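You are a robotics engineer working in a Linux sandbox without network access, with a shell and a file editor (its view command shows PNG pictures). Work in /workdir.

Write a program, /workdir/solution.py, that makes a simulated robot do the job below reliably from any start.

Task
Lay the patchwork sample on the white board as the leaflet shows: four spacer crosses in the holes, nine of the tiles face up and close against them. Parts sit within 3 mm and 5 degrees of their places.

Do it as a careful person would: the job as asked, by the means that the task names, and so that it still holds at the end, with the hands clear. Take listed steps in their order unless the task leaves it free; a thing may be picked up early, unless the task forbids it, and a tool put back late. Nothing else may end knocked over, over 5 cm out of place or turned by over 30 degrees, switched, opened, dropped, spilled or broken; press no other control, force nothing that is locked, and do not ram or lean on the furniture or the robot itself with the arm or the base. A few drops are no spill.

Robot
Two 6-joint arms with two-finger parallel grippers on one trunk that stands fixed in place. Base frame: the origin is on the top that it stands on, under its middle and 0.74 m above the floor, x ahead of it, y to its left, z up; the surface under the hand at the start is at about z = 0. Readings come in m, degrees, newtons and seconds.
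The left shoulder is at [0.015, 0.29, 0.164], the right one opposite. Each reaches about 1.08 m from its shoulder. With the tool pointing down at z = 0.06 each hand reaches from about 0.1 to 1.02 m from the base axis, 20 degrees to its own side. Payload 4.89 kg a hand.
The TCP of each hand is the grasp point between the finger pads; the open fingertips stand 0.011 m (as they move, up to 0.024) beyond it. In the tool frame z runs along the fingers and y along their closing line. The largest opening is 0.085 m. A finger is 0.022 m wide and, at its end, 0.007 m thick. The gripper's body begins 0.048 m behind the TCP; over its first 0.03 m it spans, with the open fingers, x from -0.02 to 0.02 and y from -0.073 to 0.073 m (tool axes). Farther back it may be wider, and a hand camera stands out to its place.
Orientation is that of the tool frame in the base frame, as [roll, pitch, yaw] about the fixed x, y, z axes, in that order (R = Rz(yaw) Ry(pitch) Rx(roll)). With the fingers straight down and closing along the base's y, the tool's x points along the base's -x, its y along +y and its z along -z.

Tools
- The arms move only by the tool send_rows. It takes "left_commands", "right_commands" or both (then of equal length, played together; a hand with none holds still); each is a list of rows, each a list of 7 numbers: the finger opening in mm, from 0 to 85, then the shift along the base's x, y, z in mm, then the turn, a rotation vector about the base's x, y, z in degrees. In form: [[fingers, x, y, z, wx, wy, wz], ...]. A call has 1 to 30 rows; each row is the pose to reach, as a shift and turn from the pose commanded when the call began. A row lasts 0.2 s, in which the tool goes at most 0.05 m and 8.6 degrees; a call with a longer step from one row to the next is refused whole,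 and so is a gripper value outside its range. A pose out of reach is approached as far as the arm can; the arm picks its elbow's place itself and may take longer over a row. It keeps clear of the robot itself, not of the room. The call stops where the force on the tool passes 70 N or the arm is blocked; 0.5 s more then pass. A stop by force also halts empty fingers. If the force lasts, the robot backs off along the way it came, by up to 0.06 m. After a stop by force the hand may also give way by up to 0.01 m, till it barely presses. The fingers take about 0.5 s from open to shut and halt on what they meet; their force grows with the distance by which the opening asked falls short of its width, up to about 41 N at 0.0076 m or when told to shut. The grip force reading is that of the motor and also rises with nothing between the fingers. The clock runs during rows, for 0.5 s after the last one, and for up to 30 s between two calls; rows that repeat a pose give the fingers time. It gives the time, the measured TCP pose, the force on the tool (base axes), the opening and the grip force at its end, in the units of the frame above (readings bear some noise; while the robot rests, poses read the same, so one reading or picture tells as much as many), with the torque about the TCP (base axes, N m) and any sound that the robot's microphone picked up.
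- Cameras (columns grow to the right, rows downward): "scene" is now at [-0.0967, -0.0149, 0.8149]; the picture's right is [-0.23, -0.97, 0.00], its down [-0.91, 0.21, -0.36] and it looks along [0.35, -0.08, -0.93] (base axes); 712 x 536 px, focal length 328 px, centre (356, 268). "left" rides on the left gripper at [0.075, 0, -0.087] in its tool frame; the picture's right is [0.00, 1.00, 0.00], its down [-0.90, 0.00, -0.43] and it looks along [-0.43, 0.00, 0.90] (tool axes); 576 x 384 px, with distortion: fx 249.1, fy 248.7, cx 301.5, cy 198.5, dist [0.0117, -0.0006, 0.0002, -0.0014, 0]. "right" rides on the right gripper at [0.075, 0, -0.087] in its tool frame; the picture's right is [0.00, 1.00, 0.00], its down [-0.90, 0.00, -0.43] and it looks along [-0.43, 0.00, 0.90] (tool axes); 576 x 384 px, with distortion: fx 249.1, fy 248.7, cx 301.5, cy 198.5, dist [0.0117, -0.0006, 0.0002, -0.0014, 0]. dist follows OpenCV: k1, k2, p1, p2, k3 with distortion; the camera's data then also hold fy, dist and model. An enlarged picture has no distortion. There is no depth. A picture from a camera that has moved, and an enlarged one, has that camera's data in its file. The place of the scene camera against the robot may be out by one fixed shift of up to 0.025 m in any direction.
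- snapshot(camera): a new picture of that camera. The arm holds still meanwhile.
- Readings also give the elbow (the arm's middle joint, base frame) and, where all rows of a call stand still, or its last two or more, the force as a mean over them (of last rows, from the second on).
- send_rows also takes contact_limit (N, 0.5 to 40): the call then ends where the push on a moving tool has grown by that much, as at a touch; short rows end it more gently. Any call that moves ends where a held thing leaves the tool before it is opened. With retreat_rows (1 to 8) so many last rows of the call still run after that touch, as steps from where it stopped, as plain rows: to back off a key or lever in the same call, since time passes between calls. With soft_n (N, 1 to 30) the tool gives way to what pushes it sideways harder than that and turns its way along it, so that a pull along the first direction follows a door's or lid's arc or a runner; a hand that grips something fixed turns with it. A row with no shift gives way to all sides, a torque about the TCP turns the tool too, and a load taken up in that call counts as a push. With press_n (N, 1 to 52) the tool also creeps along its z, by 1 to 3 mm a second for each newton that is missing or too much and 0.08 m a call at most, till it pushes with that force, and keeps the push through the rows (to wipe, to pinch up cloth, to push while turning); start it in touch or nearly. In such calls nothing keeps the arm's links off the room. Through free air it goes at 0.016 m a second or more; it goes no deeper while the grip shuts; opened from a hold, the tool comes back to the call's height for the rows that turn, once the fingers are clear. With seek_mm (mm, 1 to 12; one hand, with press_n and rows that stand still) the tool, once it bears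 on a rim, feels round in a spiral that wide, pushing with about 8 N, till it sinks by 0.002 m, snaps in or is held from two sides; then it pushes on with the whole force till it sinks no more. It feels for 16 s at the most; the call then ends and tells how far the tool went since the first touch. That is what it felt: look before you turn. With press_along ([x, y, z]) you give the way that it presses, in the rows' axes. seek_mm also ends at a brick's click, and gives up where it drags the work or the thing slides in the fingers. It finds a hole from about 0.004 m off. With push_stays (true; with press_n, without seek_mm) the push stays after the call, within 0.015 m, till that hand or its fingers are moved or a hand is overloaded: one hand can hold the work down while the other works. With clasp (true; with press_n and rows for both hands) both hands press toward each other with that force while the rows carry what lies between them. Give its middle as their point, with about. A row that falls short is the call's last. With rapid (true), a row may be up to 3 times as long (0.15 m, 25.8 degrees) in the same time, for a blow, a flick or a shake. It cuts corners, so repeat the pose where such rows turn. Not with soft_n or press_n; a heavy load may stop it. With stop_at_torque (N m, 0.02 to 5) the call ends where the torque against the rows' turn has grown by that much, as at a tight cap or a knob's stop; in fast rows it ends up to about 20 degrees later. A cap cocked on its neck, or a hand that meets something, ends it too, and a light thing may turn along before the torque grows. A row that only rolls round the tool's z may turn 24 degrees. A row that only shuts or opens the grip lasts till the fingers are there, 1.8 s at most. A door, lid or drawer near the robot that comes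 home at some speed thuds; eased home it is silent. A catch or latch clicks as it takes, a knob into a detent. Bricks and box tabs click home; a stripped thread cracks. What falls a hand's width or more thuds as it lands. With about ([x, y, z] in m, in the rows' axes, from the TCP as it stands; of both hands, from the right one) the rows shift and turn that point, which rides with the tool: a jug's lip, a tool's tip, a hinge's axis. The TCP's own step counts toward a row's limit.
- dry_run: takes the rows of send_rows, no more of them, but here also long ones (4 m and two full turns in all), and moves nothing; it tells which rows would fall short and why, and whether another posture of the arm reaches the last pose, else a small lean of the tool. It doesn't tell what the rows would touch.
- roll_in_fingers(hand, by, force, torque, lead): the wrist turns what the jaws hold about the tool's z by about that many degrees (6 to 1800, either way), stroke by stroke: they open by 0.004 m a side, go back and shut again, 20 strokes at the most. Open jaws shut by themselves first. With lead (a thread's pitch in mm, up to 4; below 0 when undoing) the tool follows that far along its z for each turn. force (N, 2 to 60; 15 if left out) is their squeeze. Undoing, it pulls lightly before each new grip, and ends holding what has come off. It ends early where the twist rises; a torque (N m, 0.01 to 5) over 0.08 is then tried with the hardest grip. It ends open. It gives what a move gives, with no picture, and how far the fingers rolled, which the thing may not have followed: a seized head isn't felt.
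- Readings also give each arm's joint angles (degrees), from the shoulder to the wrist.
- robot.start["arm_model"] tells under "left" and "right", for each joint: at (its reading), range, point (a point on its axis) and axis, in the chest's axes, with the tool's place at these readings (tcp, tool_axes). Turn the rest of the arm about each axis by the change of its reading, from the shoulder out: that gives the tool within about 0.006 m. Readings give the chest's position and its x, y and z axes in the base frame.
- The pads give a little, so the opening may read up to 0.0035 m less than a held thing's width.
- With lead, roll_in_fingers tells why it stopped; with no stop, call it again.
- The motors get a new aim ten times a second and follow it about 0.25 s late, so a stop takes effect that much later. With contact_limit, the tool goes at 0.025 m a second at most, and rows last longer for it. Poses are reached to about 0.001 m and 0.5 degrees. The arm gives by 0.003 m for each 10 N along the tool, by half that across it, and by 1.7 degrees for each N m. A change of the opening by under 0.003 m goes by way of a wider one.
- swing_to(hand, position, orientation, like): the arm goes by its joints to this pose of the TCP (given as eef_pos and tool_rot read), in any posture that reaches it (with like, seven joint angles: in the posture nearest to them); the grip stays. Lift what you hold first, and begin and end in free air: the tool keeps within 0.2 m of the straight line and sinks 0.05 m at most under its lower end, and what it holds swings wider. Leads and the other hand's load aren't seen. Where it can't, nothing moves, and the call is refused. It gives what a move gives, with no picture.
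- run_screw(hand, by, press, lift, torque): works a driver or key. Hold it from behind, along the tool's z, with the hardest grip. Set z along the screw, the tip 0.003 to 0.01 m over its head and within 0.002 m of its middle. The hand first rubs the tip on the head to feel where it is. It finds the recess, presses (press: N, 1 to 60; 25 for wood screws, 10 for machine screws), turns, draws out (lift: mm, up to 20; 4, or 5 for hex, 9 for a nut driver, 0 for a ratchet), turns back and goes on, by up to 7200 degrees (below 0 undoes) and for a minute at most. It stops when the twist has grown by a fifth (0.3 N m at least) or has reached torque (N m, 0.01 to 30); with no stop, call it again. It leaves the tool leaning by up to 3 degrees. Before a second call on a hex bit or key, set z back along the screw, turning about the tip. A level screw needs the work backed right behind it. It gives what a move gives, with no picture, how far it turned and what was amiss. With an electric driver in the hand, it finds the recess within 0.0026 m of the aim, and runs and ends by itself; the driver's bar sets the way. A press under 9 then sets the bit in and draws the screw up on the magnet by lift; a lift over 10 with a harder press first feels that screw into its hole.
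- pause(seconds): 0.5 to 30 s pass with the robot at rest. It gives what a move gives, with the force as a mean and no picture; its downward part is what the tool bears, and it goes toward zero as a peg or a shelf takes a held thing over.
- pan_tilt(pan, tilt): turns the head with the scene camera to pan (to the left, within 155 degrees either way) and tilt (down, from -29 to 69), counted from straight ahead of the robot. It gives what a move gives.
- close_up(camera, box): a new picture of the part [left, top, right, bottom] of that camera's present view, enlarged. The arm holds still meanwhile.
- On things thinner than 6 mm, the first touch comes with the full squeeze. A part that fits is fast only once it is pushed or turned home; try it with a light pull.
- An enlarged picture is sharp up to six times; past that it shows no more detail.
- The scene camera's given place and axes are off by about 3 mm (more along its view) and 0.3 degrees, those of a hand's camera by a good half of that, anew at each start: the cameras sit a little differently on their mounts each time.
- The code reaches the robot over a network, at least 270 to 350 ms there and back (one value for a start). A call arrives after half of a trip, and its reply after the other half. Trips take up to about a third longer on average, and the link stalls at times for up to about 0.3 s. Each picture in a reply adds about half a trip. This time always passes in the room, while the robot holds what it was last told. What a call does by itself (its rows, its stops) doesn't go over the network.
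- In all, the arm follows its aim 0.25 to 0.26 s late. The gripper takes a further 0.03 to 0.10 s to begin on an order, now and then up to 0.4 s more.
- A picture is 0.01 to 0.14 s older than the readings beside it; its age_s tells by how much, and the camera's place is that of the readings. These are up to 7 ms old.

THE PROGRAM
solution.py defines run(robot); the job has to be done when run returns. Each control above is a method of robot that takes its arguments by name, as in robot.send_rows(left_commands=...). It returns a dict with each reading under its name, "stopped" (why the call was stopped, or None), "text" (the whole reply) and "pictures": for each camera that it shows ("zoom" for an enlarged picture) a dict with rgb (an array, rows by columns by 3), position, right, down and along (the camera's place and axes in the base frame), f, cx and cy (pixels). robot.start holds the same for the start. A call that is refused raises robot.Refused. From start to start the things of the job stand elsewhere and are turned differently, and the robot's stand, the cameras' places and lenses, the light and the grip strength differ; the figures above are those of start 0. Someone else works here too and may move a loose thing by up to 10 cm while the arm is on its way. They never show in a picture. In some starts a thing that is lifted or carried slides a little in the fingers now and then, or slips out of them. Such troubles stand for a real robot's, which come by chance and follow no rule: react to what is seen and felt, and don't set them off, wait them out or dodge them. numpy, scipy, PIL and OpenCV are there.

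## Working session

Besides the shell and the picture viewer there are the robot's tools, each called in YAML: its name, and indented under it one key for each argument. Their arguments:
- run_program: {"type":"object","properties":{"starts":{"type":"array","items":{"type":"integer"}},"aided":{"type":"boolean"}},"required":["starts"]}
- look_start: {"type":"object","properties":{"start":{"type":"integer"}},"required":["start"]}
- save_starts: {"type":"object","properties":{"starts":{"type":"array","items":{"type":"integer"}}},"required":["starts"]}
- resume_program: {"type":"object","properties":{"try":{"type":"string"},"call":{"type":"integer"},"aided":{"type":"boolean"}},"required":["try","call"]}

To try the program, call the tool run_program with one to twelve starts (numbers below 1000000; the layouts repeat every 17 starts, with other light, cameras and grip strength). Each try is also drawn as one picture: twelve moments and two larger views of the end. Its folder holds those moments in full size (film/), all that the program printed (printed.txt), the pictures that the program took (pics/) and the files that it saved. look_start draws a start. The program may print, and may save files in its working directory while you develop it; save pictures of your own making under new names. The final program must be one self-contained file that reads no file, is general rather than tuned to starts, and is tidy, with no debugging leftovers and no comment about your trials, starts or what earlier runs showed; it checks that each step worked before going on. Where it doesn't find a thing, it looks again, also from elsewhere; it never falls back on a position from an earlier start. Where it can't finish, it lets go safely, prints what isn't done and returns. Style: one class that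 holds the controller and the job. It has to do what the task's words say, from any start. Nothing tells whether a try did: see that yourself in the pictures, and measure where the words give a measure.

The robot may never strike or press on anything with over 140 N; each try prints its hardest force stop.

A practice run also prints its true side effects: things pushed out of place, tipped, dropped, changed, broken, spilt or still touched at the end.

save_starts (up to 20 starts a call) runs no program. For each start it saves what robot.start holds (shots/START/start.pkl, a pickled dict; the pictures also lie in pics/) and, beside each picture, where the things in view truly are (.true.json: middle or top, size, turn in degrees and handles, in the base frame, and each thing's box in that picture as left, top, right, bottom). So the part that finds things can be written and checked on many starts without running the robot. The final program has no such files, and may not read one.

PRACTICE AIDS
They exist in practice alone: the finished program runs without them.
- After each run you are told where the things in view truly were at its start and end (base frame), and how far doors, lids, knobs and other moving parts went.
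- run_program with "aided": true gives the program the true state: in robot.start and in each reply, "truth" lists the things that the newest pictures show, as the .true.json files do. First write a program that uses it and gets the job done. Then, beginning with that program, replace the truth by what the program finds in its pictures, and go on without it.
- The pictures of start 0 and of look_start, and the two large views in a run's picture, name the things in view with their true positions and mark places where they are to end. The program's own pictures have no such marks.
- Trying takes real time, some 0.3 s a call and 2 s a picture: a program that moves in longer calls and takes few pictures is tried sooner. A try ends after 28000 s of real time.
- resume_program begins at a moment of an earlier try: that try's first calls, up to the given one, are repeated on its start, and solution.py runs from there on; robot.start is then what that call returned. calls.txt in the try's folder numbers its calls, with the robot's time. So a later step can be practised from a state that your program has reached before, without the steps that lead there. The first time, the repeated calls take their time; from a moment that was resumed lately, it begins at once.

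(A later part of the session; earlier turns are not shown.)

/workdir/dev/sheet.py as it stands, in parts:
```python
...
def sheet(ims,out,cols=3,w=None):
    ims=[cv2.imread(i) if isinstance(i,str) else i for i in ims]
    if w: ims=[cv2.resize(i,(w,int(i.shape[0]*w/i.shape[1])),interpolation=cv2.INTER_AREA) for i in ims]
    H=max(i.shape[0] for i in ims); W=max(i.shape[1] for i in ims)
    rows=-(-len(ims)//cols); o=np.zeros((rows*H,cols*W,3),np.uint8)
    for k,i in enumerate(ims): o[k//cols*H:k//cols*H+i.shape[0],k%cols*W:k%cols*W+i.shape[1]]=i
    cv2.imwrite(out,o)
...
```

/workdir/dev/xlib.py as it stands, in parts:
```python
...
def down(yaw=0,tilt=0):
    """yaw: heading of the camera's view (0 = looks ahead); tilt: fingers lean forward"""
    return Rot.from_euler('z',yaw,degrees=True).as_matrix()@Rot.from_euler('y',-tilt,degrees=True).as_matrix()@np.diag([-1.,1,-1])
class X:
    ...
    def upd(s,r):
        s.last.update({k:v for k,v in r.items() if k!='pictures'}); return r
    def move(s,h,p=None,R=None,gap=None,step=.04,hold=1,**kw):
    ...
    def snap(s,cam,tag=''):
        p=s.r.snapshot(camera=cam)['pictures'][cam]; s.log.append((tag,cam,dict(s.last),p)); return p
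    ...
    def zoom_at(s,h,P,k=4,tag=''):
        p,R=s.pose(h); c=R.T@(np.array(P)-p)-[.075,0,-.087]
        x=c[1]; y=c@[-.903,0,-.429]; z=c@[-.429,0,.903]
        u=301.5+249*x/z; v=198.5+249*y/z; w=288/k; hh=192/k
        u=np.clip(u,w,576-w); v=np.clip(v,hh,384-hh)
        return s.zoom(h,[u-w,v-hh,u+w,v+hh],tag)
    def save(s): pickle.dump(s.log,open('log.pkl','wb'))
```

View /workdir/view/a.png

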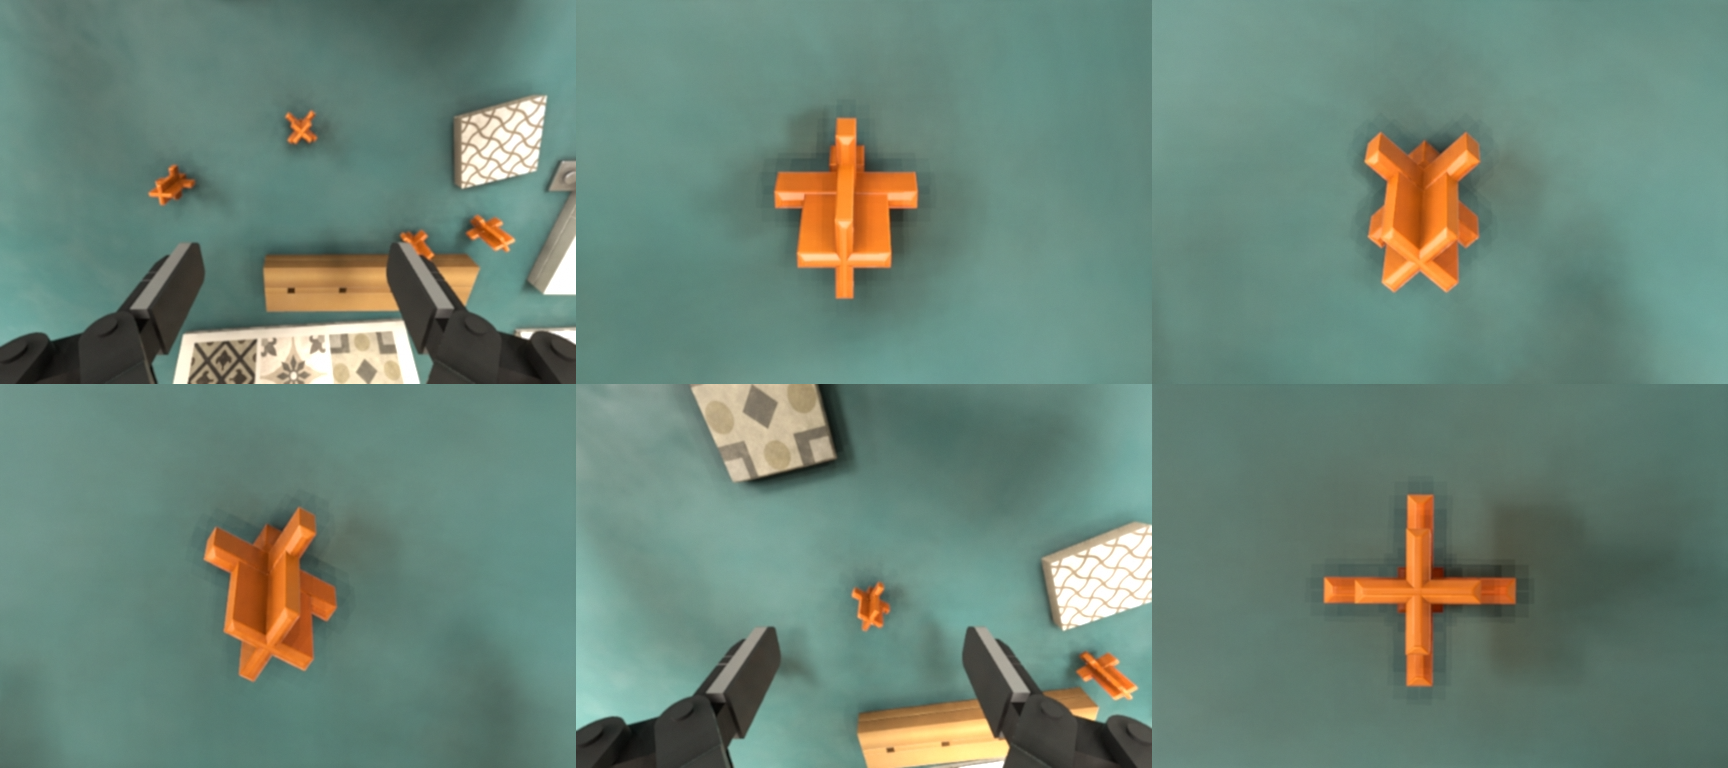

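View /workdir/view/b.png

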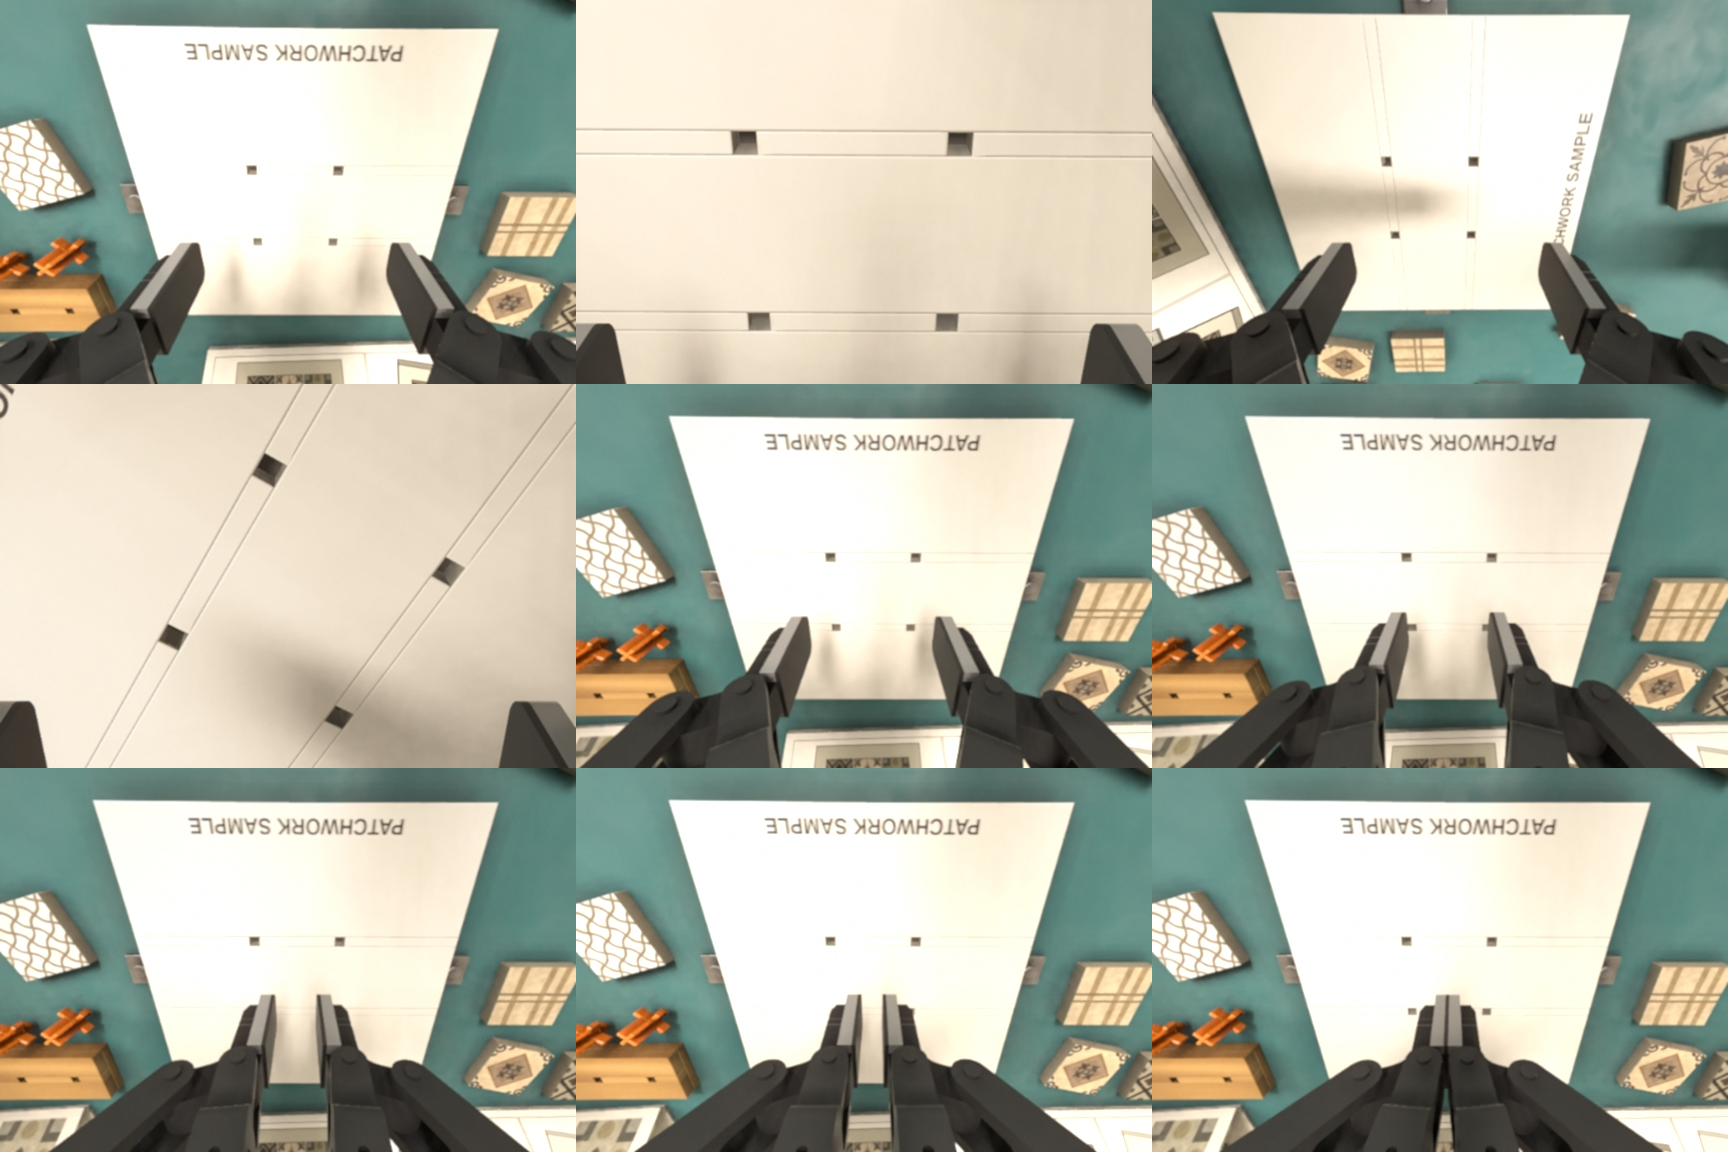

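```bash
cd /workdir; cat > dev/t1.py <<'E'
import pickle,numpy as np,cv2
from scipy.spatial.transform import Rotation as Rot
np.set_printoptions(precision=4,suppress=True,linewidth=150)
L=pickle.load(open('runs/004_start1/log.pkl','rb'))
for i,(tag,cam,st,p) in enumerate(L):
    P=np.array(st[cam+'_eef_pos']); R=Rot.from_euler('xyz',st[cam+'_tool_rot'],degrees=True).as_matrix()
    print(i,tag,R.T@(p['position']-P),R.T@p['right'],R.T@p['along'],p['f'],p['cx'],p['cy'],p.get('fy'),p['age_s'])
print([k for k in L[1][3]])
E
python3 dev/t1.py; grep -n "short" runs/004_start1/calls.txt | head; cat runs/004_start1/calls.txt | head -14
```

```text
0  [ 0.0744  0.0002 -0.0877] [-0.002   1.     -0.0002] [-0.4302 -0.0007  0.9028] 249.1 301.5 198.5 248.7 0.102
1 cross [ 0.0744 -0.0003 -0.0876] [-0.003   1.     -0.0002] [-0.4303 -0.0011  0.9027] 871.1 284.9 134.7 None 0.113
2 cross [ 0.0742 -0.0001 -0.0878] [-0.0007  0.9999 -0.0013] [-0.43    0.0009  0.9029] 870.5 294.4 133.5 None 0.1
3 cross [ 0.0743  0.0001 -0.0876] [-0.0015  1.     -0.0014] [-0.4301  0.0005  0.9028] 871.1 294.1 126.6 None 0.118
4  [ 0.0743  0.0001 -0.0876] [-0.0014  1.     -0.0013] [-0.4302  0.0005  0.9027] 249.1 301.5 198.5 248.7 0.121
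5 top [ 0.0747  0.0003 -0.0876] [-0.0008  1.0001 -0.0016] [-0.4305  0.0012  0.9026] 1243.1 287.7 198.9 None 0.102
6 board [ 0.0745 -0.     -0.0876] [-0.0022  1.     -0.003 ] [-0.4296  0.0017  0.9029] 249.1 301.5 198.5 248.7 0.097
7 board [ 0.0745 -0.0001 -0.0876] [-0.0022  1.     -0.0031] [-0.4297  0.0018  0.9029] 622.6 292.1 213.7 None 0.09
8 board [ 0.0751 -0.0007 -0.0876] [-0.0019  1.     -0.0001] [-0.4306 -0.0007  0.9026] 249.1 301.5 198.5 248.7 0.108
9 board [ 0.0751 -0.0007 -0.0876] [-0.0022  1.     -0.0001] [-0.4306 -0.0008  0.9025] 622.2 295.0 201.2 None 0.108
10 board [ 0.0743  0.0006 -0.0879] [-0.0016  1.     -0.0017] [-0.4292  0.0009  0.9032] 249.1 301.5 198.5 248.7 0.1
11 board [ 0.0743  0.0006 -0.0879] [-0.0013  1.     -0.0017] [-0.4292  0.001   0.9032] 622.2 287.9 207.3 None 0.097
12 gap60 [ 0.0743 -0.0003 -0.0875] [-0.0022  1.     -0.0003] [-0.4304 -0.0008  0.9026] 249.1 301.5 198.5 248.7 0.102
13 gap40 [ 0.0743 -0.0003 -0.0876] [-0.0022  1.     -0.0002] [-0.4304 -0.0008  0.9026] 249.1 301.5 198.5 248.7 0.113
14 gap20 [ 0.0743 -0.0003 -0.0876] [-0.0022  1.     -0.0002] [-0.4304 -0.0008  0.9026] 249.1 301.5 198.5 248.7 0.12
15 gap10 [ 0.0743 -0.0003 -0.0876] [-0.0022  1.     -0.0002] [-0.4304 -0.0008  0.9026] 249.1 301.5 198.5 248.7 0.094
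16 gap0 [ 0.0743 -0.0003 -0.0875] [-0.0022  1.     -0.0002] [-0.4304 -0.0008  0.9026] 249.1 301.5 198.5 248.7 0.092
['position', 'right', 'down', 'along', 'f', 'cx', 'cy', 'age_s', 'rgb']
1 2.1 s send_rows
2 4.4 s send_rows
3 6.6 s send_rows
4 6.9 s snapshot
5 9.5 s send_rows
6 9.8 s close_up
7 12.3 s send_rows
8 12.6 s close_up
9 14.2 s send_rows
10 14.5 s close_up
11 15.0 s snapshot
12 17.2 s send_rows
13 17.5 s close_up
14 19.9 s send_rows
```

```bash
cd /workdir; cat > dev/t2.py <<'E'
import pickle,numpy as np,cv2,sys
sys.path.insert(0,'dev'); from sheet import sheet
from scipy.spatial.transform import Rotation as Rot
from scipy.optimize import least_squares, minimize
from scipy.ndimage import map_coordinates, gaussian_filter
np.set_printoptions(precision=3,suppress=True,linewidth=150)
L=pickle.load(open('runs/004_start1/log.pkl','rb'))
class Cam:
    def __init__(s,p,corr=np.zeros(6),pose=None):
        A=np.array([p['right'],p['down'],p['along']]).T; u,_,v=np.linalg.svd(A); A=u@v; c=p['position']
        if pose is not None:
            P,R=pose; c=P+R@[.0744,0,-.0877]; A=np.array([[0,1,0],[-.9028,0,-.4301],[-.4301,0,.9028]]).T; A=R@A
        s.A=A@Rot.from_rotvec(corr[3:]).as_matrix(); s.c=c+A@corr[:3]
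        s.K=np.array([[p['f'],0,p['cx']],[0,p.get('fy',p['f']),p['cy']],[0,0,1]]); s.d=np.array(p.get('dist',np.zeros(5)),float); s.rgb=p['rgb']
    def proj(s,X):
        X=np.asarray(X,float); q=(X.reshape(-1,3)-s.c)@s.A
        return cv2.projectPoints(q,np.zeros(3),np.zeros(3),s.K,s.d)[0].reshape(X.shape[:-1]+(2,))
    def hit(s,uv,z):
        n=cv2.undistortPoints(np.asarray(uv,float).reshape(-1,1,2),s.K,s.d).reshape(-1,2)
        d=np.c_[n,np.ones(len(n))]@s.A.T; return s.c+d*((z-s.c[2])/d[:,2])[:,None]
def fitsq(cam,c,size,z):
    g=gaussian_filter(cam.rgb.astype(float).mean(2),.6)
    t=np.linspace(-.7,.7,15)
    def pts(x,e):
        h=x[2]/2; o=[]
        for a,b in((1,0),(-1,0),(0,1),(0,-1)):
            o.append(np.c_[x[0]+a*(h+e)+b*t*h,x[1]+b*(h+e)+a*t*h,0*t+z*1000])
        return np.vstack(o)/1000
    def S(P): u=cam.proj(P); return map_coordinates(g,[u[:,1],u[:,0]],order=1,mode='nearest')
    f=lambda x:-np.sqrt(np.maximum(S(pts(x,.3))-S(pts(x,-.3)),0)+4).mean()
    best=min(([c[0]*1000+i,c[1]*1000+j,size] for i in np.arange(-2,2,.25) for j in np.arange(-2,2,.25)),key=f)
    r=minimize(f,best,method='Nelder-Mead',options=dict(initial_simplex=np.vstack([best,np.array(best)+np.eye(3)*.2]),xatol=.002)); return r.x
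if __name__=='__main__':
  obs=[]
  for i in (6,7,8,9,10,11,12):
    tag,h,st,p=L[i]; c=Cam(p); z=.012
    g=p['rgb'].mean(2).astype(np.float32); bg=cv2.medianBlur(p['rgb'],61).mean(2)
    n,lab,stt,cen=cv2.connectedComponentsWithStats((g<.75*bg).astype(np.uint8))
    W=c.hit(cen,z); ok=(np.abs(W[:,:2]-[.31,-.05]).max(1)<.045)&(stt[:,4]>20)&(stt[:,4]<900)
    W=W[ok]; W=W[np.lexsort((W[:,1]>-.05,W[:,0]>.31))]
    F=np.array([fitsq(c,w,6.6,z) for w in W]); print(i,F.ravel())
    if len(F)==4: obs.append((i,c.proj(np.c_[F[:,:2]/1000,np.full(4,z)])))
  for mode in (0,1):
    def res(x):
        o=[]
        for i,u in obs:
            tag,h,st,p=L[i]
            pose=(np.array(st[h+'_eef_pos']),Rot.from_euler('xyz',st[h+'_tool_rot'],degrees=True).as_matrix()) if mode else None
            c=Cam(p,x[:6]/1000,pose); a=x[9]/1000
            G=np.array([[-1,-1],[-1,1],[1,-1],[1,1]])*x[10]/2000@np.array([[np.cos(a),np.sin(a)],[-np.sin(a),np.cos(a)]])+x[6:8]/1000
            o.append((c.hit(u,x[8]/1000)[:,:2]-G).ravel()*1000)
        return np.r_[np.concatenate(o),x[:3]*.05,x[3:6]*.03]
    r=least_squares(res,[0]*6+[310,-50,12,0,56]); print(r.x); print(r.fun[:-6].reshape(-1,8))
E
python3 dev/t2.py
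```

```text
6 [295.809 -83.51    6.73  295.614 -22.701   6.533]
7 [295.781 -83.332   6.982 296.117 -22.641   7.112]
8 [294.854 -75.306   6.372 295.065 -14.531   6.261]
9 [294.658 -75.1     6.949 294.917 -14.317   7.068]
10 [290.302 -86.069   6.36  290.594 -25.445   6.612 351.052 -86.314   6.624 351.25  -25.677   6.759]
11 [290.678 -86.233   6.953 291.025 -25.5     7.026 351.421 -86.425   6.956 351.632 -25.718   7.024]
12 [296.009 -83.777   6.63  295.897 -23.059   6.752]
[  0.   -0.    0.   -0.   -0.    0.  274.   13.9 180.8   0.    0. ]
[[-0.  0. -0.  0. -0. -0. -0. -0.]
 [ 0.  0.  0.  0.  0. -0.  0. -0.]]
[ -0.     -0.     -0.     -0.      0.      0.    273.453  13.667 180.559  -0.     -0.   ]
[[ 0. -0.  0. -0.  0. -0.  0.  0.]
 [-0.  0. -0. -0. -0.  0. -0.  0.]]
```

```bash
cd /workdir; sed -i 's/z=.012/z=.023/; s/\[.31,-.05\]).max(1)<.045/[.315,-.05]).max(1)<.05/; s/\[310,-50,12,0,56\]/[315,-50,22,0,56]/' dev/t2.py; python3 dev/t2.py
```

```text
6 [292.041 -81.191   6.269 291.851 -24.404   6.14  348.327 -81.352   6.06  348.534 -24.738   5.994]
7 [292.021 -81.039   6.525 292.301 -24.346   6.644 348.762 -81.293   6.615 348.845 -24.541   6.564]
8 [295.762 -78.618   5.993 295.969 -21.861   5.886 352.391 -78.839   6.103 352.63  -21.976   5.86 ]
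9 [295.571 -78.427   6.519 295.83  -21.64    6.606 352.311 -78.549   6.596 352.57  -21.789   6.512]
10 [289.249 -79.55    5.937 289.508 -22.878   6.18  346.038 -79.769   6.189 346.23  -23.107   6.323]
11 [289.59  -79.714   6.498 289.906 -22.929   6.574 346.373 -79.895   6.49  346.576 -23.141   6.567]
12 [292.025 -81.528   6.212 291.984 -24.817   6.242 348.676 -81.976   6.175 348.612 -24.872   6.187]
[  2.206  -0.41    4.089  -1.171   5.266  -6.287 320.615 -49.849  21.923   4.184  55.75 ]
[[ 0.034  0.179 -0.323  0.213 -0.394  0.214 -0.318  0.104]
 [ 0.013  0.326  0.119  0.273  0.034  0.274 -0.014  0.299]
 [ 0.228 -0.125  0.216 -0.05   0.101 -0.169  0.145 -0.031]
 [ 0.04   0.062  0.079  0.167  0.021  0.116  0.085  0.154]
 [-0.174 -0.038 -0.127 -0.105 -0.065 -0.122 -0.084 -0.153]
 [ 0.162 -0.195  0.264 -0.152  0.266 -0.243  0.256 -0.183]
 [-0.011 -0.168 -0.22  -0.2   -0.07  -0.412 -0.264 -0.035]]
[  2.973  -3.383  -1.885  -0.21    2.682   3.43  320.513 -49.811  15.827  -3.766  59.409]
[[ 0.263 -0.229 -0.16  -0.107 -0.119 -0.163 -0.105 -0.209]
 [ 0.236  0.016  0.302  0.041  0.33  -0.013  0.207  0.086]
 [ 0.115 -0.157  0.107 -0.099 -0.009 -0.229  0.01  -0.141]
 [-0.097  0.031 -0.068  0.118 -0.105  0.08  -0.085  0.06 ]
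 [-0.281  0.177 -0.214  0.035 -0.234  0.066 -0.236 -0.036]
 [ 0.048  0.005  0.193 -0.021  0.089 -0.087  0.118 -0.092]
 [ 0.042  0.203 -0.167  0.252 -0.014 -0.021 -0.168  0.436]]
```

```bash
cd /workdir; cat dev/xlib.py - > solution.py <<'E'
def run(robot):
    x=X(robot)
    x.move('right',[.40,-.37,.33],down()); x.move('left',[.4,.3,.33],down())
    for pan,tilt in ((60,35),(130,40),(-60,35),(-130,40),(0,30),(0,68)):
        x.upd(robot.pan_tilt(pan=pan,tilt=tilt)); x.snap('scene','room')
    b=np.array([.3206,-.05,.022])
    x.move('right',[.3,-.2,.15],down())
    for yaw,h,k in ((0,.05,2),(90,.05,2),(160,.05,2),(45,.05,2),(-45,.05,2),(-100,.05,2),(0,.11,3),(90,.11,3),(0,.2,4),(100,.2,4)):
        x.move('right',b+[0,0,h],down(yaw)); x.zoom_at('right',b,k,'board')
    x.snap('right','boardall')
    x.move('right',[.3,0,.2],down(170)); x.snap('right','mast')
    x.move('right',[.3,0,.2],down(170,35)); x.snap('right','mast')
    x.move('right',[.35,.02,.3],down(90,50)); x.snap('right','hand')
    x.move('right',b+[-.06,0,.06],down(0),gap=0)
    for g in (0,12,30,52,60,85):
        x.move('right',b+[-.06,0,.034],down(0),gap=g,hold=4)
        r=x.move('right',b+[-.06,0,.0],step=.0015,contact_limit=3)
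        print('TOUCH',g,r['right_eef_pos'],r['text'][:300].replace('\n',' | ') if g==0 else '')
        x.move('right',b+[-.06,0,.04])
    x.move('right',[.21,-.2,.08],down(0),gap=0,hold=3)
    x.move('right',[.21,-.2,.035])
    r=x.move('right',[.21,-.2,.015],step=.001,contact_limit=3); print('TABLE',r['right_eef_pos'])
    x.move('right',[.21,-.2,.08]); x.move('right',b+[0,0,.05])
    for d in ([.3,0,0],[.3,0,0],[.3,0,0],[-.3,0,0],[-.3,0,0],[0,.3,0],[0,.3,0],[0,-.3,0],[0,-.3,0],[1,0,0],[-1,0,0],[0,1,0],[0,-1,0],[0,0,-10],[0,0,-10]):
        p,R=x.pose('right')
        r=x.upd(robot.send_rows(right_commands=[[0,*d,0,0,0]]*2)); q,Q=x.pose('right'); print(d,np.round((q-p)*1000,1))
        x.zoom_at('right',b,1.5,'small')
    x.save()
E
```

```text
(no output)
```

run_program:
  starts: [1]

```text
start 1: the program ran to its end; ended at 153 s after 96 calls; force stops 0; side effects: none; picture: runs/005_start1/film.png
truly, at the start (base frame, m): spacer cross middle [0.361, -0.224, 0.018], turned -143.0 degrees; spacer cross middle [0.375, -0.277, 0.018], turned -125.0 degrees; spacer cross middle [0.282, -0.369, 0.018], turned 140.0 degrees; spacer cross middle [0.321, -0.458, 0.018], turned 176.0 degrees; daisy tile middle [0.329, 0.241, 0.005], turned -100.0 degrees; trellis tile middle [0.295, -0.231, 0.005], turned -74.0 degrees; star tile middle [0.06, 0.15, 0.005], turned 135.0 degrees; wheel tile middle [0.06, -0.244, 0.005], turned 144.0 degrees; diamond tile middle [0.418, 0.141, 0.005], turned 77.0 degrees; chequered tile middle [0.168, 0.088, 0.005], turned -19.0 degrees; petal tile middle [0.12, -0.069, 0.005], turned -76.0 degrees; lattice tile middle [0.428, 0.217, 0.005], turned -88.0 degrees; pattern card middle [0.566, -0.371, 0.111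], turned -86.0 degrees; leaflet middle [0.577, 0.074, 0.133], turned -87.0 degrees; spacer stand middle [0.42, -0.31, 0.009], turned -90.0 degrees; striped tile middle [0.34, 0.13, 0.005], turned -90.0 degrees
truly, at the end (base frame, m): spacer cross middle [0.361, -0.224, 0.018], turned -143.0 degrees; spacer cross middle [0.375, -0.277, 0.018], turned -125.0 degrees; spacer cross middle [0.282, -0.369, 0.018], turned 140.0 degrees; spacer cross middle [0.321, -0.458, 0.018], turned 176.0 degrees; daisy tile middle [0.329, 0.241, 0.005], turned -100.0 degrees; trellis tile middle [0.295, -0.231, 0.005], turned -74.0 degrees; star tile middle [0.06, 0.15, 0.005], turned 135.0 degrees; wheel tile middle [0.06, -0.244, 0.005], turned 144.0 degrees; diamond tile middle [0.418, 0.141, 0.005], turned 77.0 degrees; chequered tile middle [0.168, 0.088, 0.005], turned -19.0 degrees; petal tile middle [0.12, -0.069, 0.005], turned -76.0 degrees; square pattern tile middle [0.179, -0.4, 0.005], turned 3.0 degrees; lattice tile middle [0.428, 0.217, 0.005], turned -88.0 degrees; striped tile middle [0.34, 0.13, 0.005], turned -90.0 degrees; leaflet middle [0.577, 0.074, 0.133], turned -87.0 degrees; cube pattern tile middle [0.25, 0.22, 0.005], turned -90.0 degrees
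 0.056 ] err [-0.4 -0.3  0.6] [ 0.  -0.1  0.1] None [-0.5, -0.1, -0.5] 0.0603 [43.1, 4.6, 0.0, 133.0, 137.6, 90.1, 43.0]
move right [ 0.2606 -0.05    0.022 ] err [ 0.1  0.  14.9] [0. 0. 0.] stopped in row 16 (right hand): the force on the tool changed by as much as was asked; the commanded pose now lies on the row's line, as far along as the tool got [0.3, -0.4, -0.1] 0.0603 [43.0, 7.4, 0.0, 134.1, 141.5, 90.1, 43.0]
TOUCH 60 [0.2607, -0.05, 0.0369] 
move right [ 0.2606 -0.05    0.062 ] err [-0.2 -0.4  1.1] [-0.   0.  -0.1] None [-0.3, -0.4, -0.1] 0.0603 [43.0, 3.7, 0.0, 132.6, 136.4, 90.1, 43.0]
move right [ 0.2606 -0.05    0.056 ] err [0.5 0.8 0.3] [ 0.  -0.1  0. ] None [0.2, -0.1, 0.3] 0.0846 [43.0, 4.8, 0.0, 132.8, 137.6, 90.1, 43.0]
move right [ 0.2606 -0.05    0.022 ] err [0.1 0.1 7. ] [0. 0. 0.] stopped in row 19 (right hand): the force on the tool changed by as much as was asked; the commanded pose now lies on the row's line, as far along as the tool got [0.5, -0.1, -0.2] 0.0854 [43.0, 8.6, 0.0, 134.5, 143.2, 90.1, 43.0]
TOUCH 85 [0.2607, -0.0499, 0.029] 
move right [ 0.2606 -0.05    0.062 ] err [-0.3 -1.7 -0.7] [0. 0. 0.] None [-0.1, -0.3, -0.3] 0.085 [42.9, 3.8, 0.0, 132.9, 136.7, 90.1, 42.9]
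move right [ 0.21 -0.2   0.08] err [ 1.4  0.6 -2.2] [-0.1  0.3  0. ] None [-0.2, -1.1, 0.4] 0.0 [25.4, -26.4, 0.0, 151.2, 124.5, 89.9, 25.4]
move right [ 0.21  -0.2    0.035] err [-1.  -0.7  2.8] [0. 0. 0.] None [0.1, -0.7, 0.1] 0.0 [25.4, -19.1, 0.0, 155.7, 136.3, 89.9, 25.3]
move right [ 0.21  -0.2    0.015] err [-0.4  1.4  9.1] [0. 0. 0.] stopped in row 17 (right hand): the force on the tool changed by as much as was asked; the commanded pose now lies on the row's line, as far along as the tool got [0.4, 1.0, 0.5] 0.0 [25.8, -15.0, 0.0, 156.8, 141.4, 89.9, 25.8]
TABLE [0.2096, -0.1986, 0.0241]
move right [ 0.21 -0.2   0.08] err [-1.5 -1.2  0.1] [ 0.2 -0.2 -0. ] None [0.2, 0.6, 0.0] 0.0 [25.3, -27.7, 0.0, 151.5, 123.7, 89.9, 25.2]
move right [ 0.3206 -0.05    0.072 ] err [ 1.1  0.2 -0.6] [-0.1  0.1  0.1] None [0.2, -0.1, 1.2] 0.0 [37.5, 7.0, 0.0, 127.0, 133.8, 89.9, 37.4]
[0.3, 0, 0] [1.2 0.  0.1]
[0.3, 0, 0] [0. 0. 0.]
[0.3, 0, 0] [0. 0. 0.]
[-0.3, 0, 0] [0. 0. 0.]
[-0.3, 0, 0] [0. 0. 0.]
[0, 0.3, 0] [0.  0.8 0. ]
[0, 0.3, 0] [0. 0. 0.]
[0, -0.3, 0] [0. 0. 0.]
[0, -0.3, 0] [0. 0. 0.]
[1, 0, 0] [ 0.9 -0.1 -0.1]
[-1, 0, 0] [-1.2  0.2  1.1]
[0, 1, 0] [ 0.1  1.2 -0.2]
[0, -1, 0] [-0.1 -1.  -0.1]
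[0, 0, -10] [ -0.1  -1.2 -10.2]
[0, 0, -10] [ -1.1   1.3 -10.5]
```

```bash
cd /workdir; grep -E "TOUCH|TABLE" runs/005_start1/printed.txt | cut -c1-400; head -18 runs/005_start1/printed.txt | cut -c1-200; cat > dev/t3.py <<'E'
import pickle,numpy as np,cv2,sys
sys.path.insert(0,'dev'); from sheet import sheet
from t2 import *
L=pickle.load(open('runs/005_start1/log.pkl','rb'))
sheet([l[3]['rgb'][:,:,::-1] for l in L if l[0] in('room','mast','hand')],'view/a.png',3,w=560)
obs=[]
for i,(tag,h,st,p) in enumerate(L):
    if tag not in('board','small'): continue
    p['cx']-=.5;p['cy']-=.5
    c=Cam(p); z=.02
    W=np.array([[-1,-1],[-1,1],[1,-1],[1,1]])*.028+[.3206,-.05]
    g=p['rgb'].mean(2).astype(np.float32); bg=cv2.medianBlur(p['rgb'],91).mean(2)
    n,lab,stt,cen=cv2.connectedComponentsWithStats(cv2.morphologyEx((g<.85*bg).astype(np.uint8),cv2.MORPH_OPEN,np.ones((5,5))))
    C=c.hit(cen,z)[:,:2]; W=np.array([C[np.linalg.norm(C-w,axis=1).argmin()] for w in W])
    F=np.array([fitsq(c,w,6.6,z) for w in W]); ok=np.abs(F[:,2]-6.6)<.4
    obs.append((i,c.proj(np.c_[F[:,:2]/1000,np.full(4,z)]),ok))
    if tag=='board': print(i,F[:,2])
for mode in (0,1):
    def res(x):
        o=[]
        for i,u,ok in obs:
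            tag,h,st,p=L[i]
            pose=(np.array(st[h+'_eef_pos']),Rot.from_euler('xyz',st[h+'_tool_rot'],degrees=True).as_matrix()) if mode else None
            c=Cam(p,x[:6]/1000,pose); a=x[9]/1000
            G=np.array([[-1,-1],[-1,1],[1,-1],[1,1]])*x[10]/2000@np.array([[np.cos(a),np.sin(a)],[-np.sin(a),np.cos(a)]])+x[6:8]/1000
            o.append(((c.hit(u,x[8]/1000)[:,:2]-G)*ok[:,None]).ravel()*1000*(1 if tag=='board' else .01))
        return np.r_[np.concatenate(o),x[:3]*.05,x[3:6]*.03]
    r=least_squares(res,[0]*6+[320,-50,20,0,56]); print(r.x); f=r.fun[:-6].reshape(-1,8); print(f[:10]); print(np.round(f[10:,:2]*100,2).T)
E
python3 dev/t3.py
```

```text
TOUCH 0 [0.261, -0.0511, 0.0419] time_s: 80.3 | left_eef_pos: [0.4009, 0.2977, 0.3313] | left_tool_rot: [180.0, 0.0, -180.0] | left_wrist_force: [-0.1, 0.2, 0.6] | left_ft_torque: [0.0, -0.02, 0.0] | left_finger_gap: 0.0851 | left_grasp_force: 0.1 | left_joint angles: [-2.0, -21.4, 0.0, 109.4, 88.0, 90.0, -1.9] | left_elbow: [-0.0937, 0.4075, 0.56
TOUCH 12 [0.2605, -0.0502, 0.0424] 
TOUCH 30 [0.2612, -0.0483, 0.0417] 
TOUCH 52 [0.2609, -0.0501, 0.0386] 
TOUCH 60 [0.2607, -0.05, 0.0369] 
TOUCH 85 [0.2607, -0.0499, 0.029] 
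TABLE [0.2096, -0.1986, 0.0241]
move right [ 0.4  -0.37  0.33] err [0.1 0.1 0.1] [-0.2 -0.2  0.1] None [-0.2, 0.2, -0.3] 0.0856 [-14.4, -24.4, 0.0, 111.3, 87.2, 90.1, -14.5]
move left [0.4  0.3  0.33] err [ 0.9 -2.9  1. ] [-0.1 -0.1 -0. ] None [-1.1, -0.1, -0.4] 0.0851 [-1.9, -21.4, 0.0, 109.5, 88.1, 89.9, -1.9]
move right [ 0.3  -0.2   0.15] err [-0.1 -1.3 -2. ] [0.1 0.1 0.1] None [0.6, 0.2, -0.4] 0.0856 [17.9, -21.9, 0.0, 137.3, 115.3, 89.9, 17.8]
move right [ 0.3206 -0.05    0.072 ] err [-1.7 -0.5  2.8] [0.1 0.1 0.1] None [-0.1, 0.0, 0.6] 0.0856 [37.6, 6.2, 0.0, 127.2, 133.3, 89.9, 37.6]
move right [ 0.3206 -0.05    0.072 ] err [ 1.8  1.4 -0.9] [ 0.   0.1 -0.4] None [0.5, -0.5, -0.8] 0.0856 [37.6, 7.2, 0.0, 126.9, 133.9, 89.9, -52.0]
move right [ 0.3206 -0.05    0.072 ] err [-0.8  0.6 -0.3] [0.2 0.2 0.1] None [-0.2, -0.2, -0.8] 0.0856 [37.6, 6.8, 0.0, 127.2, 134.0, 89.8, -122.5]
move right [ 0.3206 -0.05    0.072 ] err [ 0.7 -0.2  0.1] [-0.2  0.1  0.1] None [-0.6, 0.5, 0.3] 0.0856 [37.6, 6.8, 0.0, 127.0, 133.7, 90.1, -7.5]
move right [ 0.3206 -0.05    0.072 ] err [-0.5 -0.3 -0. ] [ 0.1 -0.2 -0.2] None [-0.7, 0.2, -0.1] 0.0856 [37.6, 6.6, 0.0, 127.4, 134.2, 90.0, 82.8]
move right [ 0.3206 -0.05    0.072 ] err [ 0.4  0.7 -0.3] [-0.1 -0.1  0.2] None [-0.4, -0.1, 0.3] 0.0856 [37.7, 6.9, 0.0, 127.0, 134.0, 90.2, 137.5]
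move right [ 0.3206 -0.05    0.132 ] err [-0.2 -0.4  0.2] [-0.2  0.1 -0.2] None [0.8, -0.4, -0.4] 0.0856 [37.7, 0.6, 0.0, 122.5, 123.0, 90.1, 37.8]
move right [ 0.3206 -0.05    0.132 ] err [ 0.2 -0.2  0.4] [-0.1 -0.   0.1] None [-0.1, -0.4, 0.6] 0.0856 [37.7, 0.6, 0.0, 122.6, 123.2, 90.1, -52.5]
move right [ 0.3206 -0.05    0.222 ] err [-0.7  0.3 -0.4] [ 0.1 -0.3 -0.3] None [0.1, 0.7, 0.6] 0.0856 [37.7, -5.5, 0.0, 114.0, 108.7, 90.1, 38.0]
move right [ 0.3206 -0.05    0.222 ] err [0.6 0.1 0.7] [-0.3 -0.2  0.4] None [-0.2, 0.5, 0.6] 0.0856 [37.8, -5.3, 0.0, 113.5, 108.2, 90.4, -62.6]
move right [0.3 0.  0.2] err [ 0.  -0.2 -0.4] [-0.1 -0.1 -0.1] None [0.2, -0.1, -0.5] 0.0856 [44.3, 0.2, 0.0, 111.9, 112.1, 90.2, -125.6]
move right [0.3 0.  0.2] err [ 0.5 -0.3  0.7] [-0.1  0.   0.1] None [-1.7, -0.3, 0.0] 0.0856 [32.2, 10.1, 0.0, 100.4, 83.0, 67.4, -143.4]
move right [0.35 0.02 0.3 ] err [-0.8  0.1 -0.3] [ 0.  -0.1 -0.1] None [0.2, -0.4, -0.1] 0.0856 [21.1, -11.8, 0.0, 126.6, 138.2, 44.4, -58.9]
move right [ 0.2606 -0.05    0.082 ] err [-0.7  1.  -0.8] [-0.1 -0.2  0.2] None [-0.5, -0.3, -0.4] 0.0 [43.3, 1.5, 0.0, 131.1, 132.8, 90.3, 43.1]
move right [ 0.2606 -0.05    0.056 ] err [ 0.5 -0.6  0.9] [ 0.2 -0.1 -0.3] None [0.3, 0.7, 0.1] 0.0 [42.8, 4.5, 0.0, 133.1, 137.7, 89.9, 43.1]
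6 [6.713 6.654 6.777 6.696]
7 [6.697 6.557 6.709 6.673]
8 [6.605 6.594 6.733 6.742]
9 [6.702 6.668 6.744 6.589]
10 [6.654 6.698 6.618 6.722]
11 [6.593 6.708 6.524 6.72 ]
12 [6.684 6.667 6.72  6.73 ]
13 [6.665 6.557 6.672 6.686]
14 [6.556 6.606 6.541 6.497]
15 [6.585 6.564 6.545 6.549]
[  2.385  -0.314   3.399   1.025   3.66   -0.505 320.482 -49.738  21.778  -2.132  55.968]
[[ 0.092 -0.016  0.072 -0.033  0.009 -0.012 -0.016 -0.029]
 [ 0.021  0.139  0.023  0.103  0.09   0.058  0.035  0.075]
 [-0.043 -0.111 -0.079 -0.04   0.057 -0.113  0.028 -0.016]
 [ 0.105 -0.111  0.06  -0.072  0.035 -0.096  0.104 -0.141]
 [-0.224  0.083 -0.167  0.017 -0.232  0.11  -0.237  0.051]
 [ 0.179 -0.175  0.14  -0.229  0.122 -0.188  0.176 -0.238]
 [ 0.014  0.1    0.048  0.131 -0.053  0.129  0.062  0.136]
 [ 0.027 -0.124  0.026 -0.165  0.075 -0.179  0.042 -0.168]
 [-0.199  0.015 -0.123  0.003 -0.145  0.051 -0.235  0.063]
 [ 0.026  0.22  -0.001  0.269  0.047  0.226  0.041  0.279]]
[[ 0.03  0.03  0.03  0.03  0.03  0.06  0.06  0.06  0.06  0.01 -0.07  0.34 -0.11 -0.   -0.1 ]
 [-0.14 -0.14 -0.14 -0.14 -0.14  0.19  0.19  0.19  0.18  0.1  -0.   -0.18 -0.01 -0.09 -0.31]]
[  2.362  -0.271   1.384   0.727   3.312  -1.505 319.857 -49.914  23.561   0.703  56.046]
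[[-0.052  0.046 -0.15  -0.013 -0.15   0.08  -0.31   0.02 ]
 [ 0.015 -0.009  0.007 -0.039  0.138 -0.049  0.054  0.001]
 [-0.083 -0.177 -0.163 -0.163 -0.035 -0.123 -0.116 -0.076]
 [ 0.212  0.269  0.178  0.292  0.21   0.263  0.248  0.219]
 [-0.185  0.226 -0.048  0.217 -0.161  0.16  -0.132  0.155]
 [-0.106 -0.007 -0.045 -0.    -0.117 -0.067  0.027 -0.082]
 [ 0.211 -0.264  0.199 -0.226  0.168 -0.217  0.205 -0.202]
 [ 0.023 -0.202  0.024 -0.249  0.091 -0.254  0.043 -0.254]
 [-0.138  0.13   0.03   0.159 -0.013  0.047 -0.037  0.111]
 [ 0.056  0.06  -0.016  0.015 -0.015  0.116 -0.065  0.083]]
[[ 0.08  0.08  0.08  0.08  0.08  0.08  0.08  0.08  0.08  0.05 -0.1  -0.06 -0.24  0.04 -0.11]
 [ 0.13  0.13  0.13  0.13  0.13 -0.08 -0.08 -0.08 -0.09 -0.18 -0.04  0.18  0.25 -0.09  0.01]]
```

View /workdir/view/a.png

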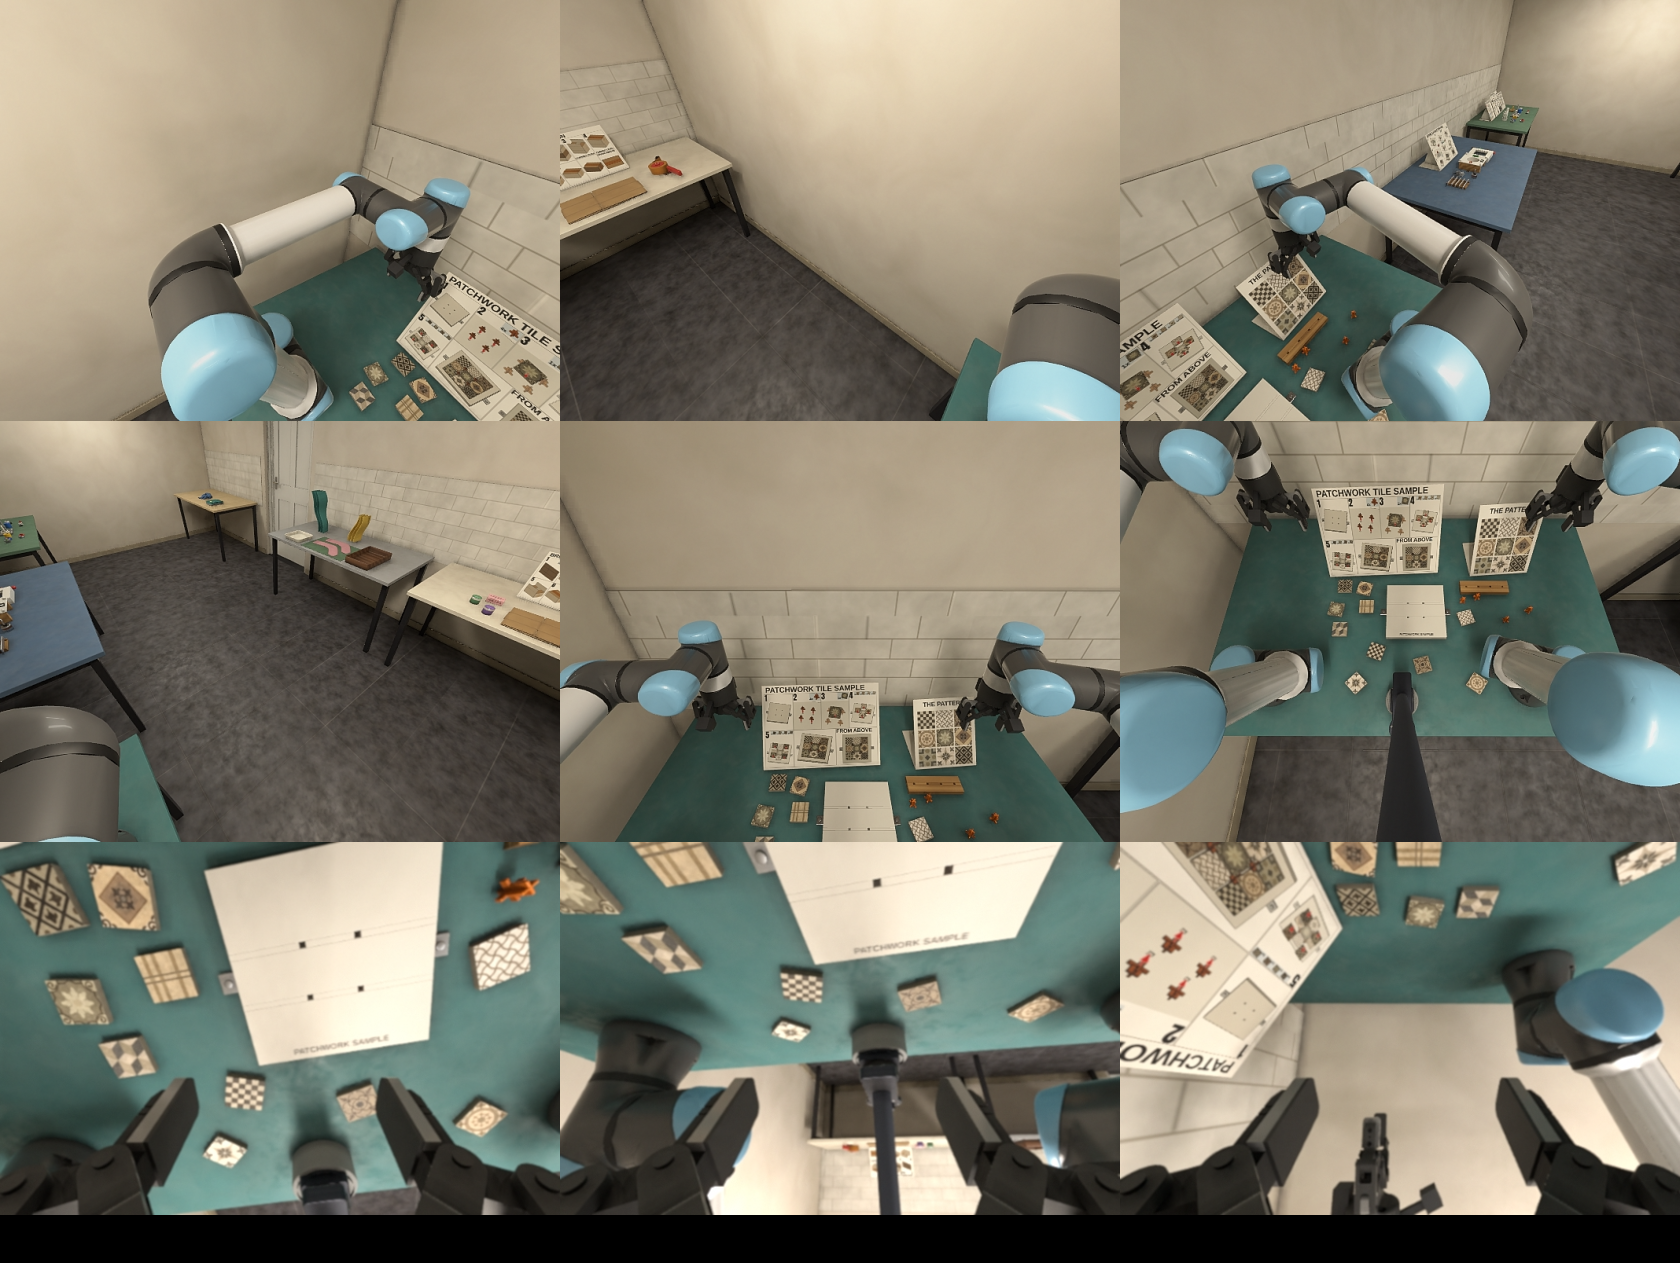

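```bash
cd /workdir; cat dev/xlib.py - > solution.py <<'E'
def run(robot):
    x=X(robot)
    x.move('right',[.40,-.37,.33],down()); x.move('left',[.4,.3,.33],down())
    b=np.array([.3206,-.05,.022])
    x.move('right',[.3,-.2,.15],down())
    x.move('right',b+[0,0,.06],gap=0)
    rng=np.random.default_rng(0); out=[]
    def go(tag,rows,**kw):
        p,R=x.pose('right')
        r=x.upd(robot.send_rows(right_commands=[[0,*map(float,d)] for d in rows],**kw)); q,Q=x.pose('right')
        out.append((tag,rows[-1],p,R,q,Q))
        print(tag,np.round(rows[-1],2),np.round(q*1000,1),np.round((q-p)*1000,1),np.round(Rot.from_matrix(Q@R.T).as_rotvec(degrees=True),2))
    for i in range(8): go('x.1',[[.1,0,0,0,0,0]])
    for i in range(8): go('x.45',[[.45,0,0,0,0,0]])
    for i in range(8): go('x.6',[[-.6,0,0,0,0,0]])
    for i in range(10): go('z',[[0,0,3*(-1)**i,0,0,0]])
    for i in range(6): go('zero',[[0,0,0,0,0,0]])
    for i in range(8): go('rot',[[0,0,0,.2*(-1)**(i//4),0,0]])
    for i in range(8): go('about',[[.3,0,0,0,0,0]],about=[0,0,-.04])
    for i in range(8): go('cl',[[-.3,0,0,0,0,0]],contact_limit=5)
    for i in range(8): go('soft',[[.3,0,0,0,0,0]],soft_n=10)
    for i in range(8): go('back',[[3,0,0,0,0,0],[.3,0,0,0,0,0]])
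    for i in range(30): go('rnd',[[*rng.uniform(-3,3,3),0,0,0]])
    pickle.dump(out,open('log.pkl','wb'))
E
```

```text
(no output)
```

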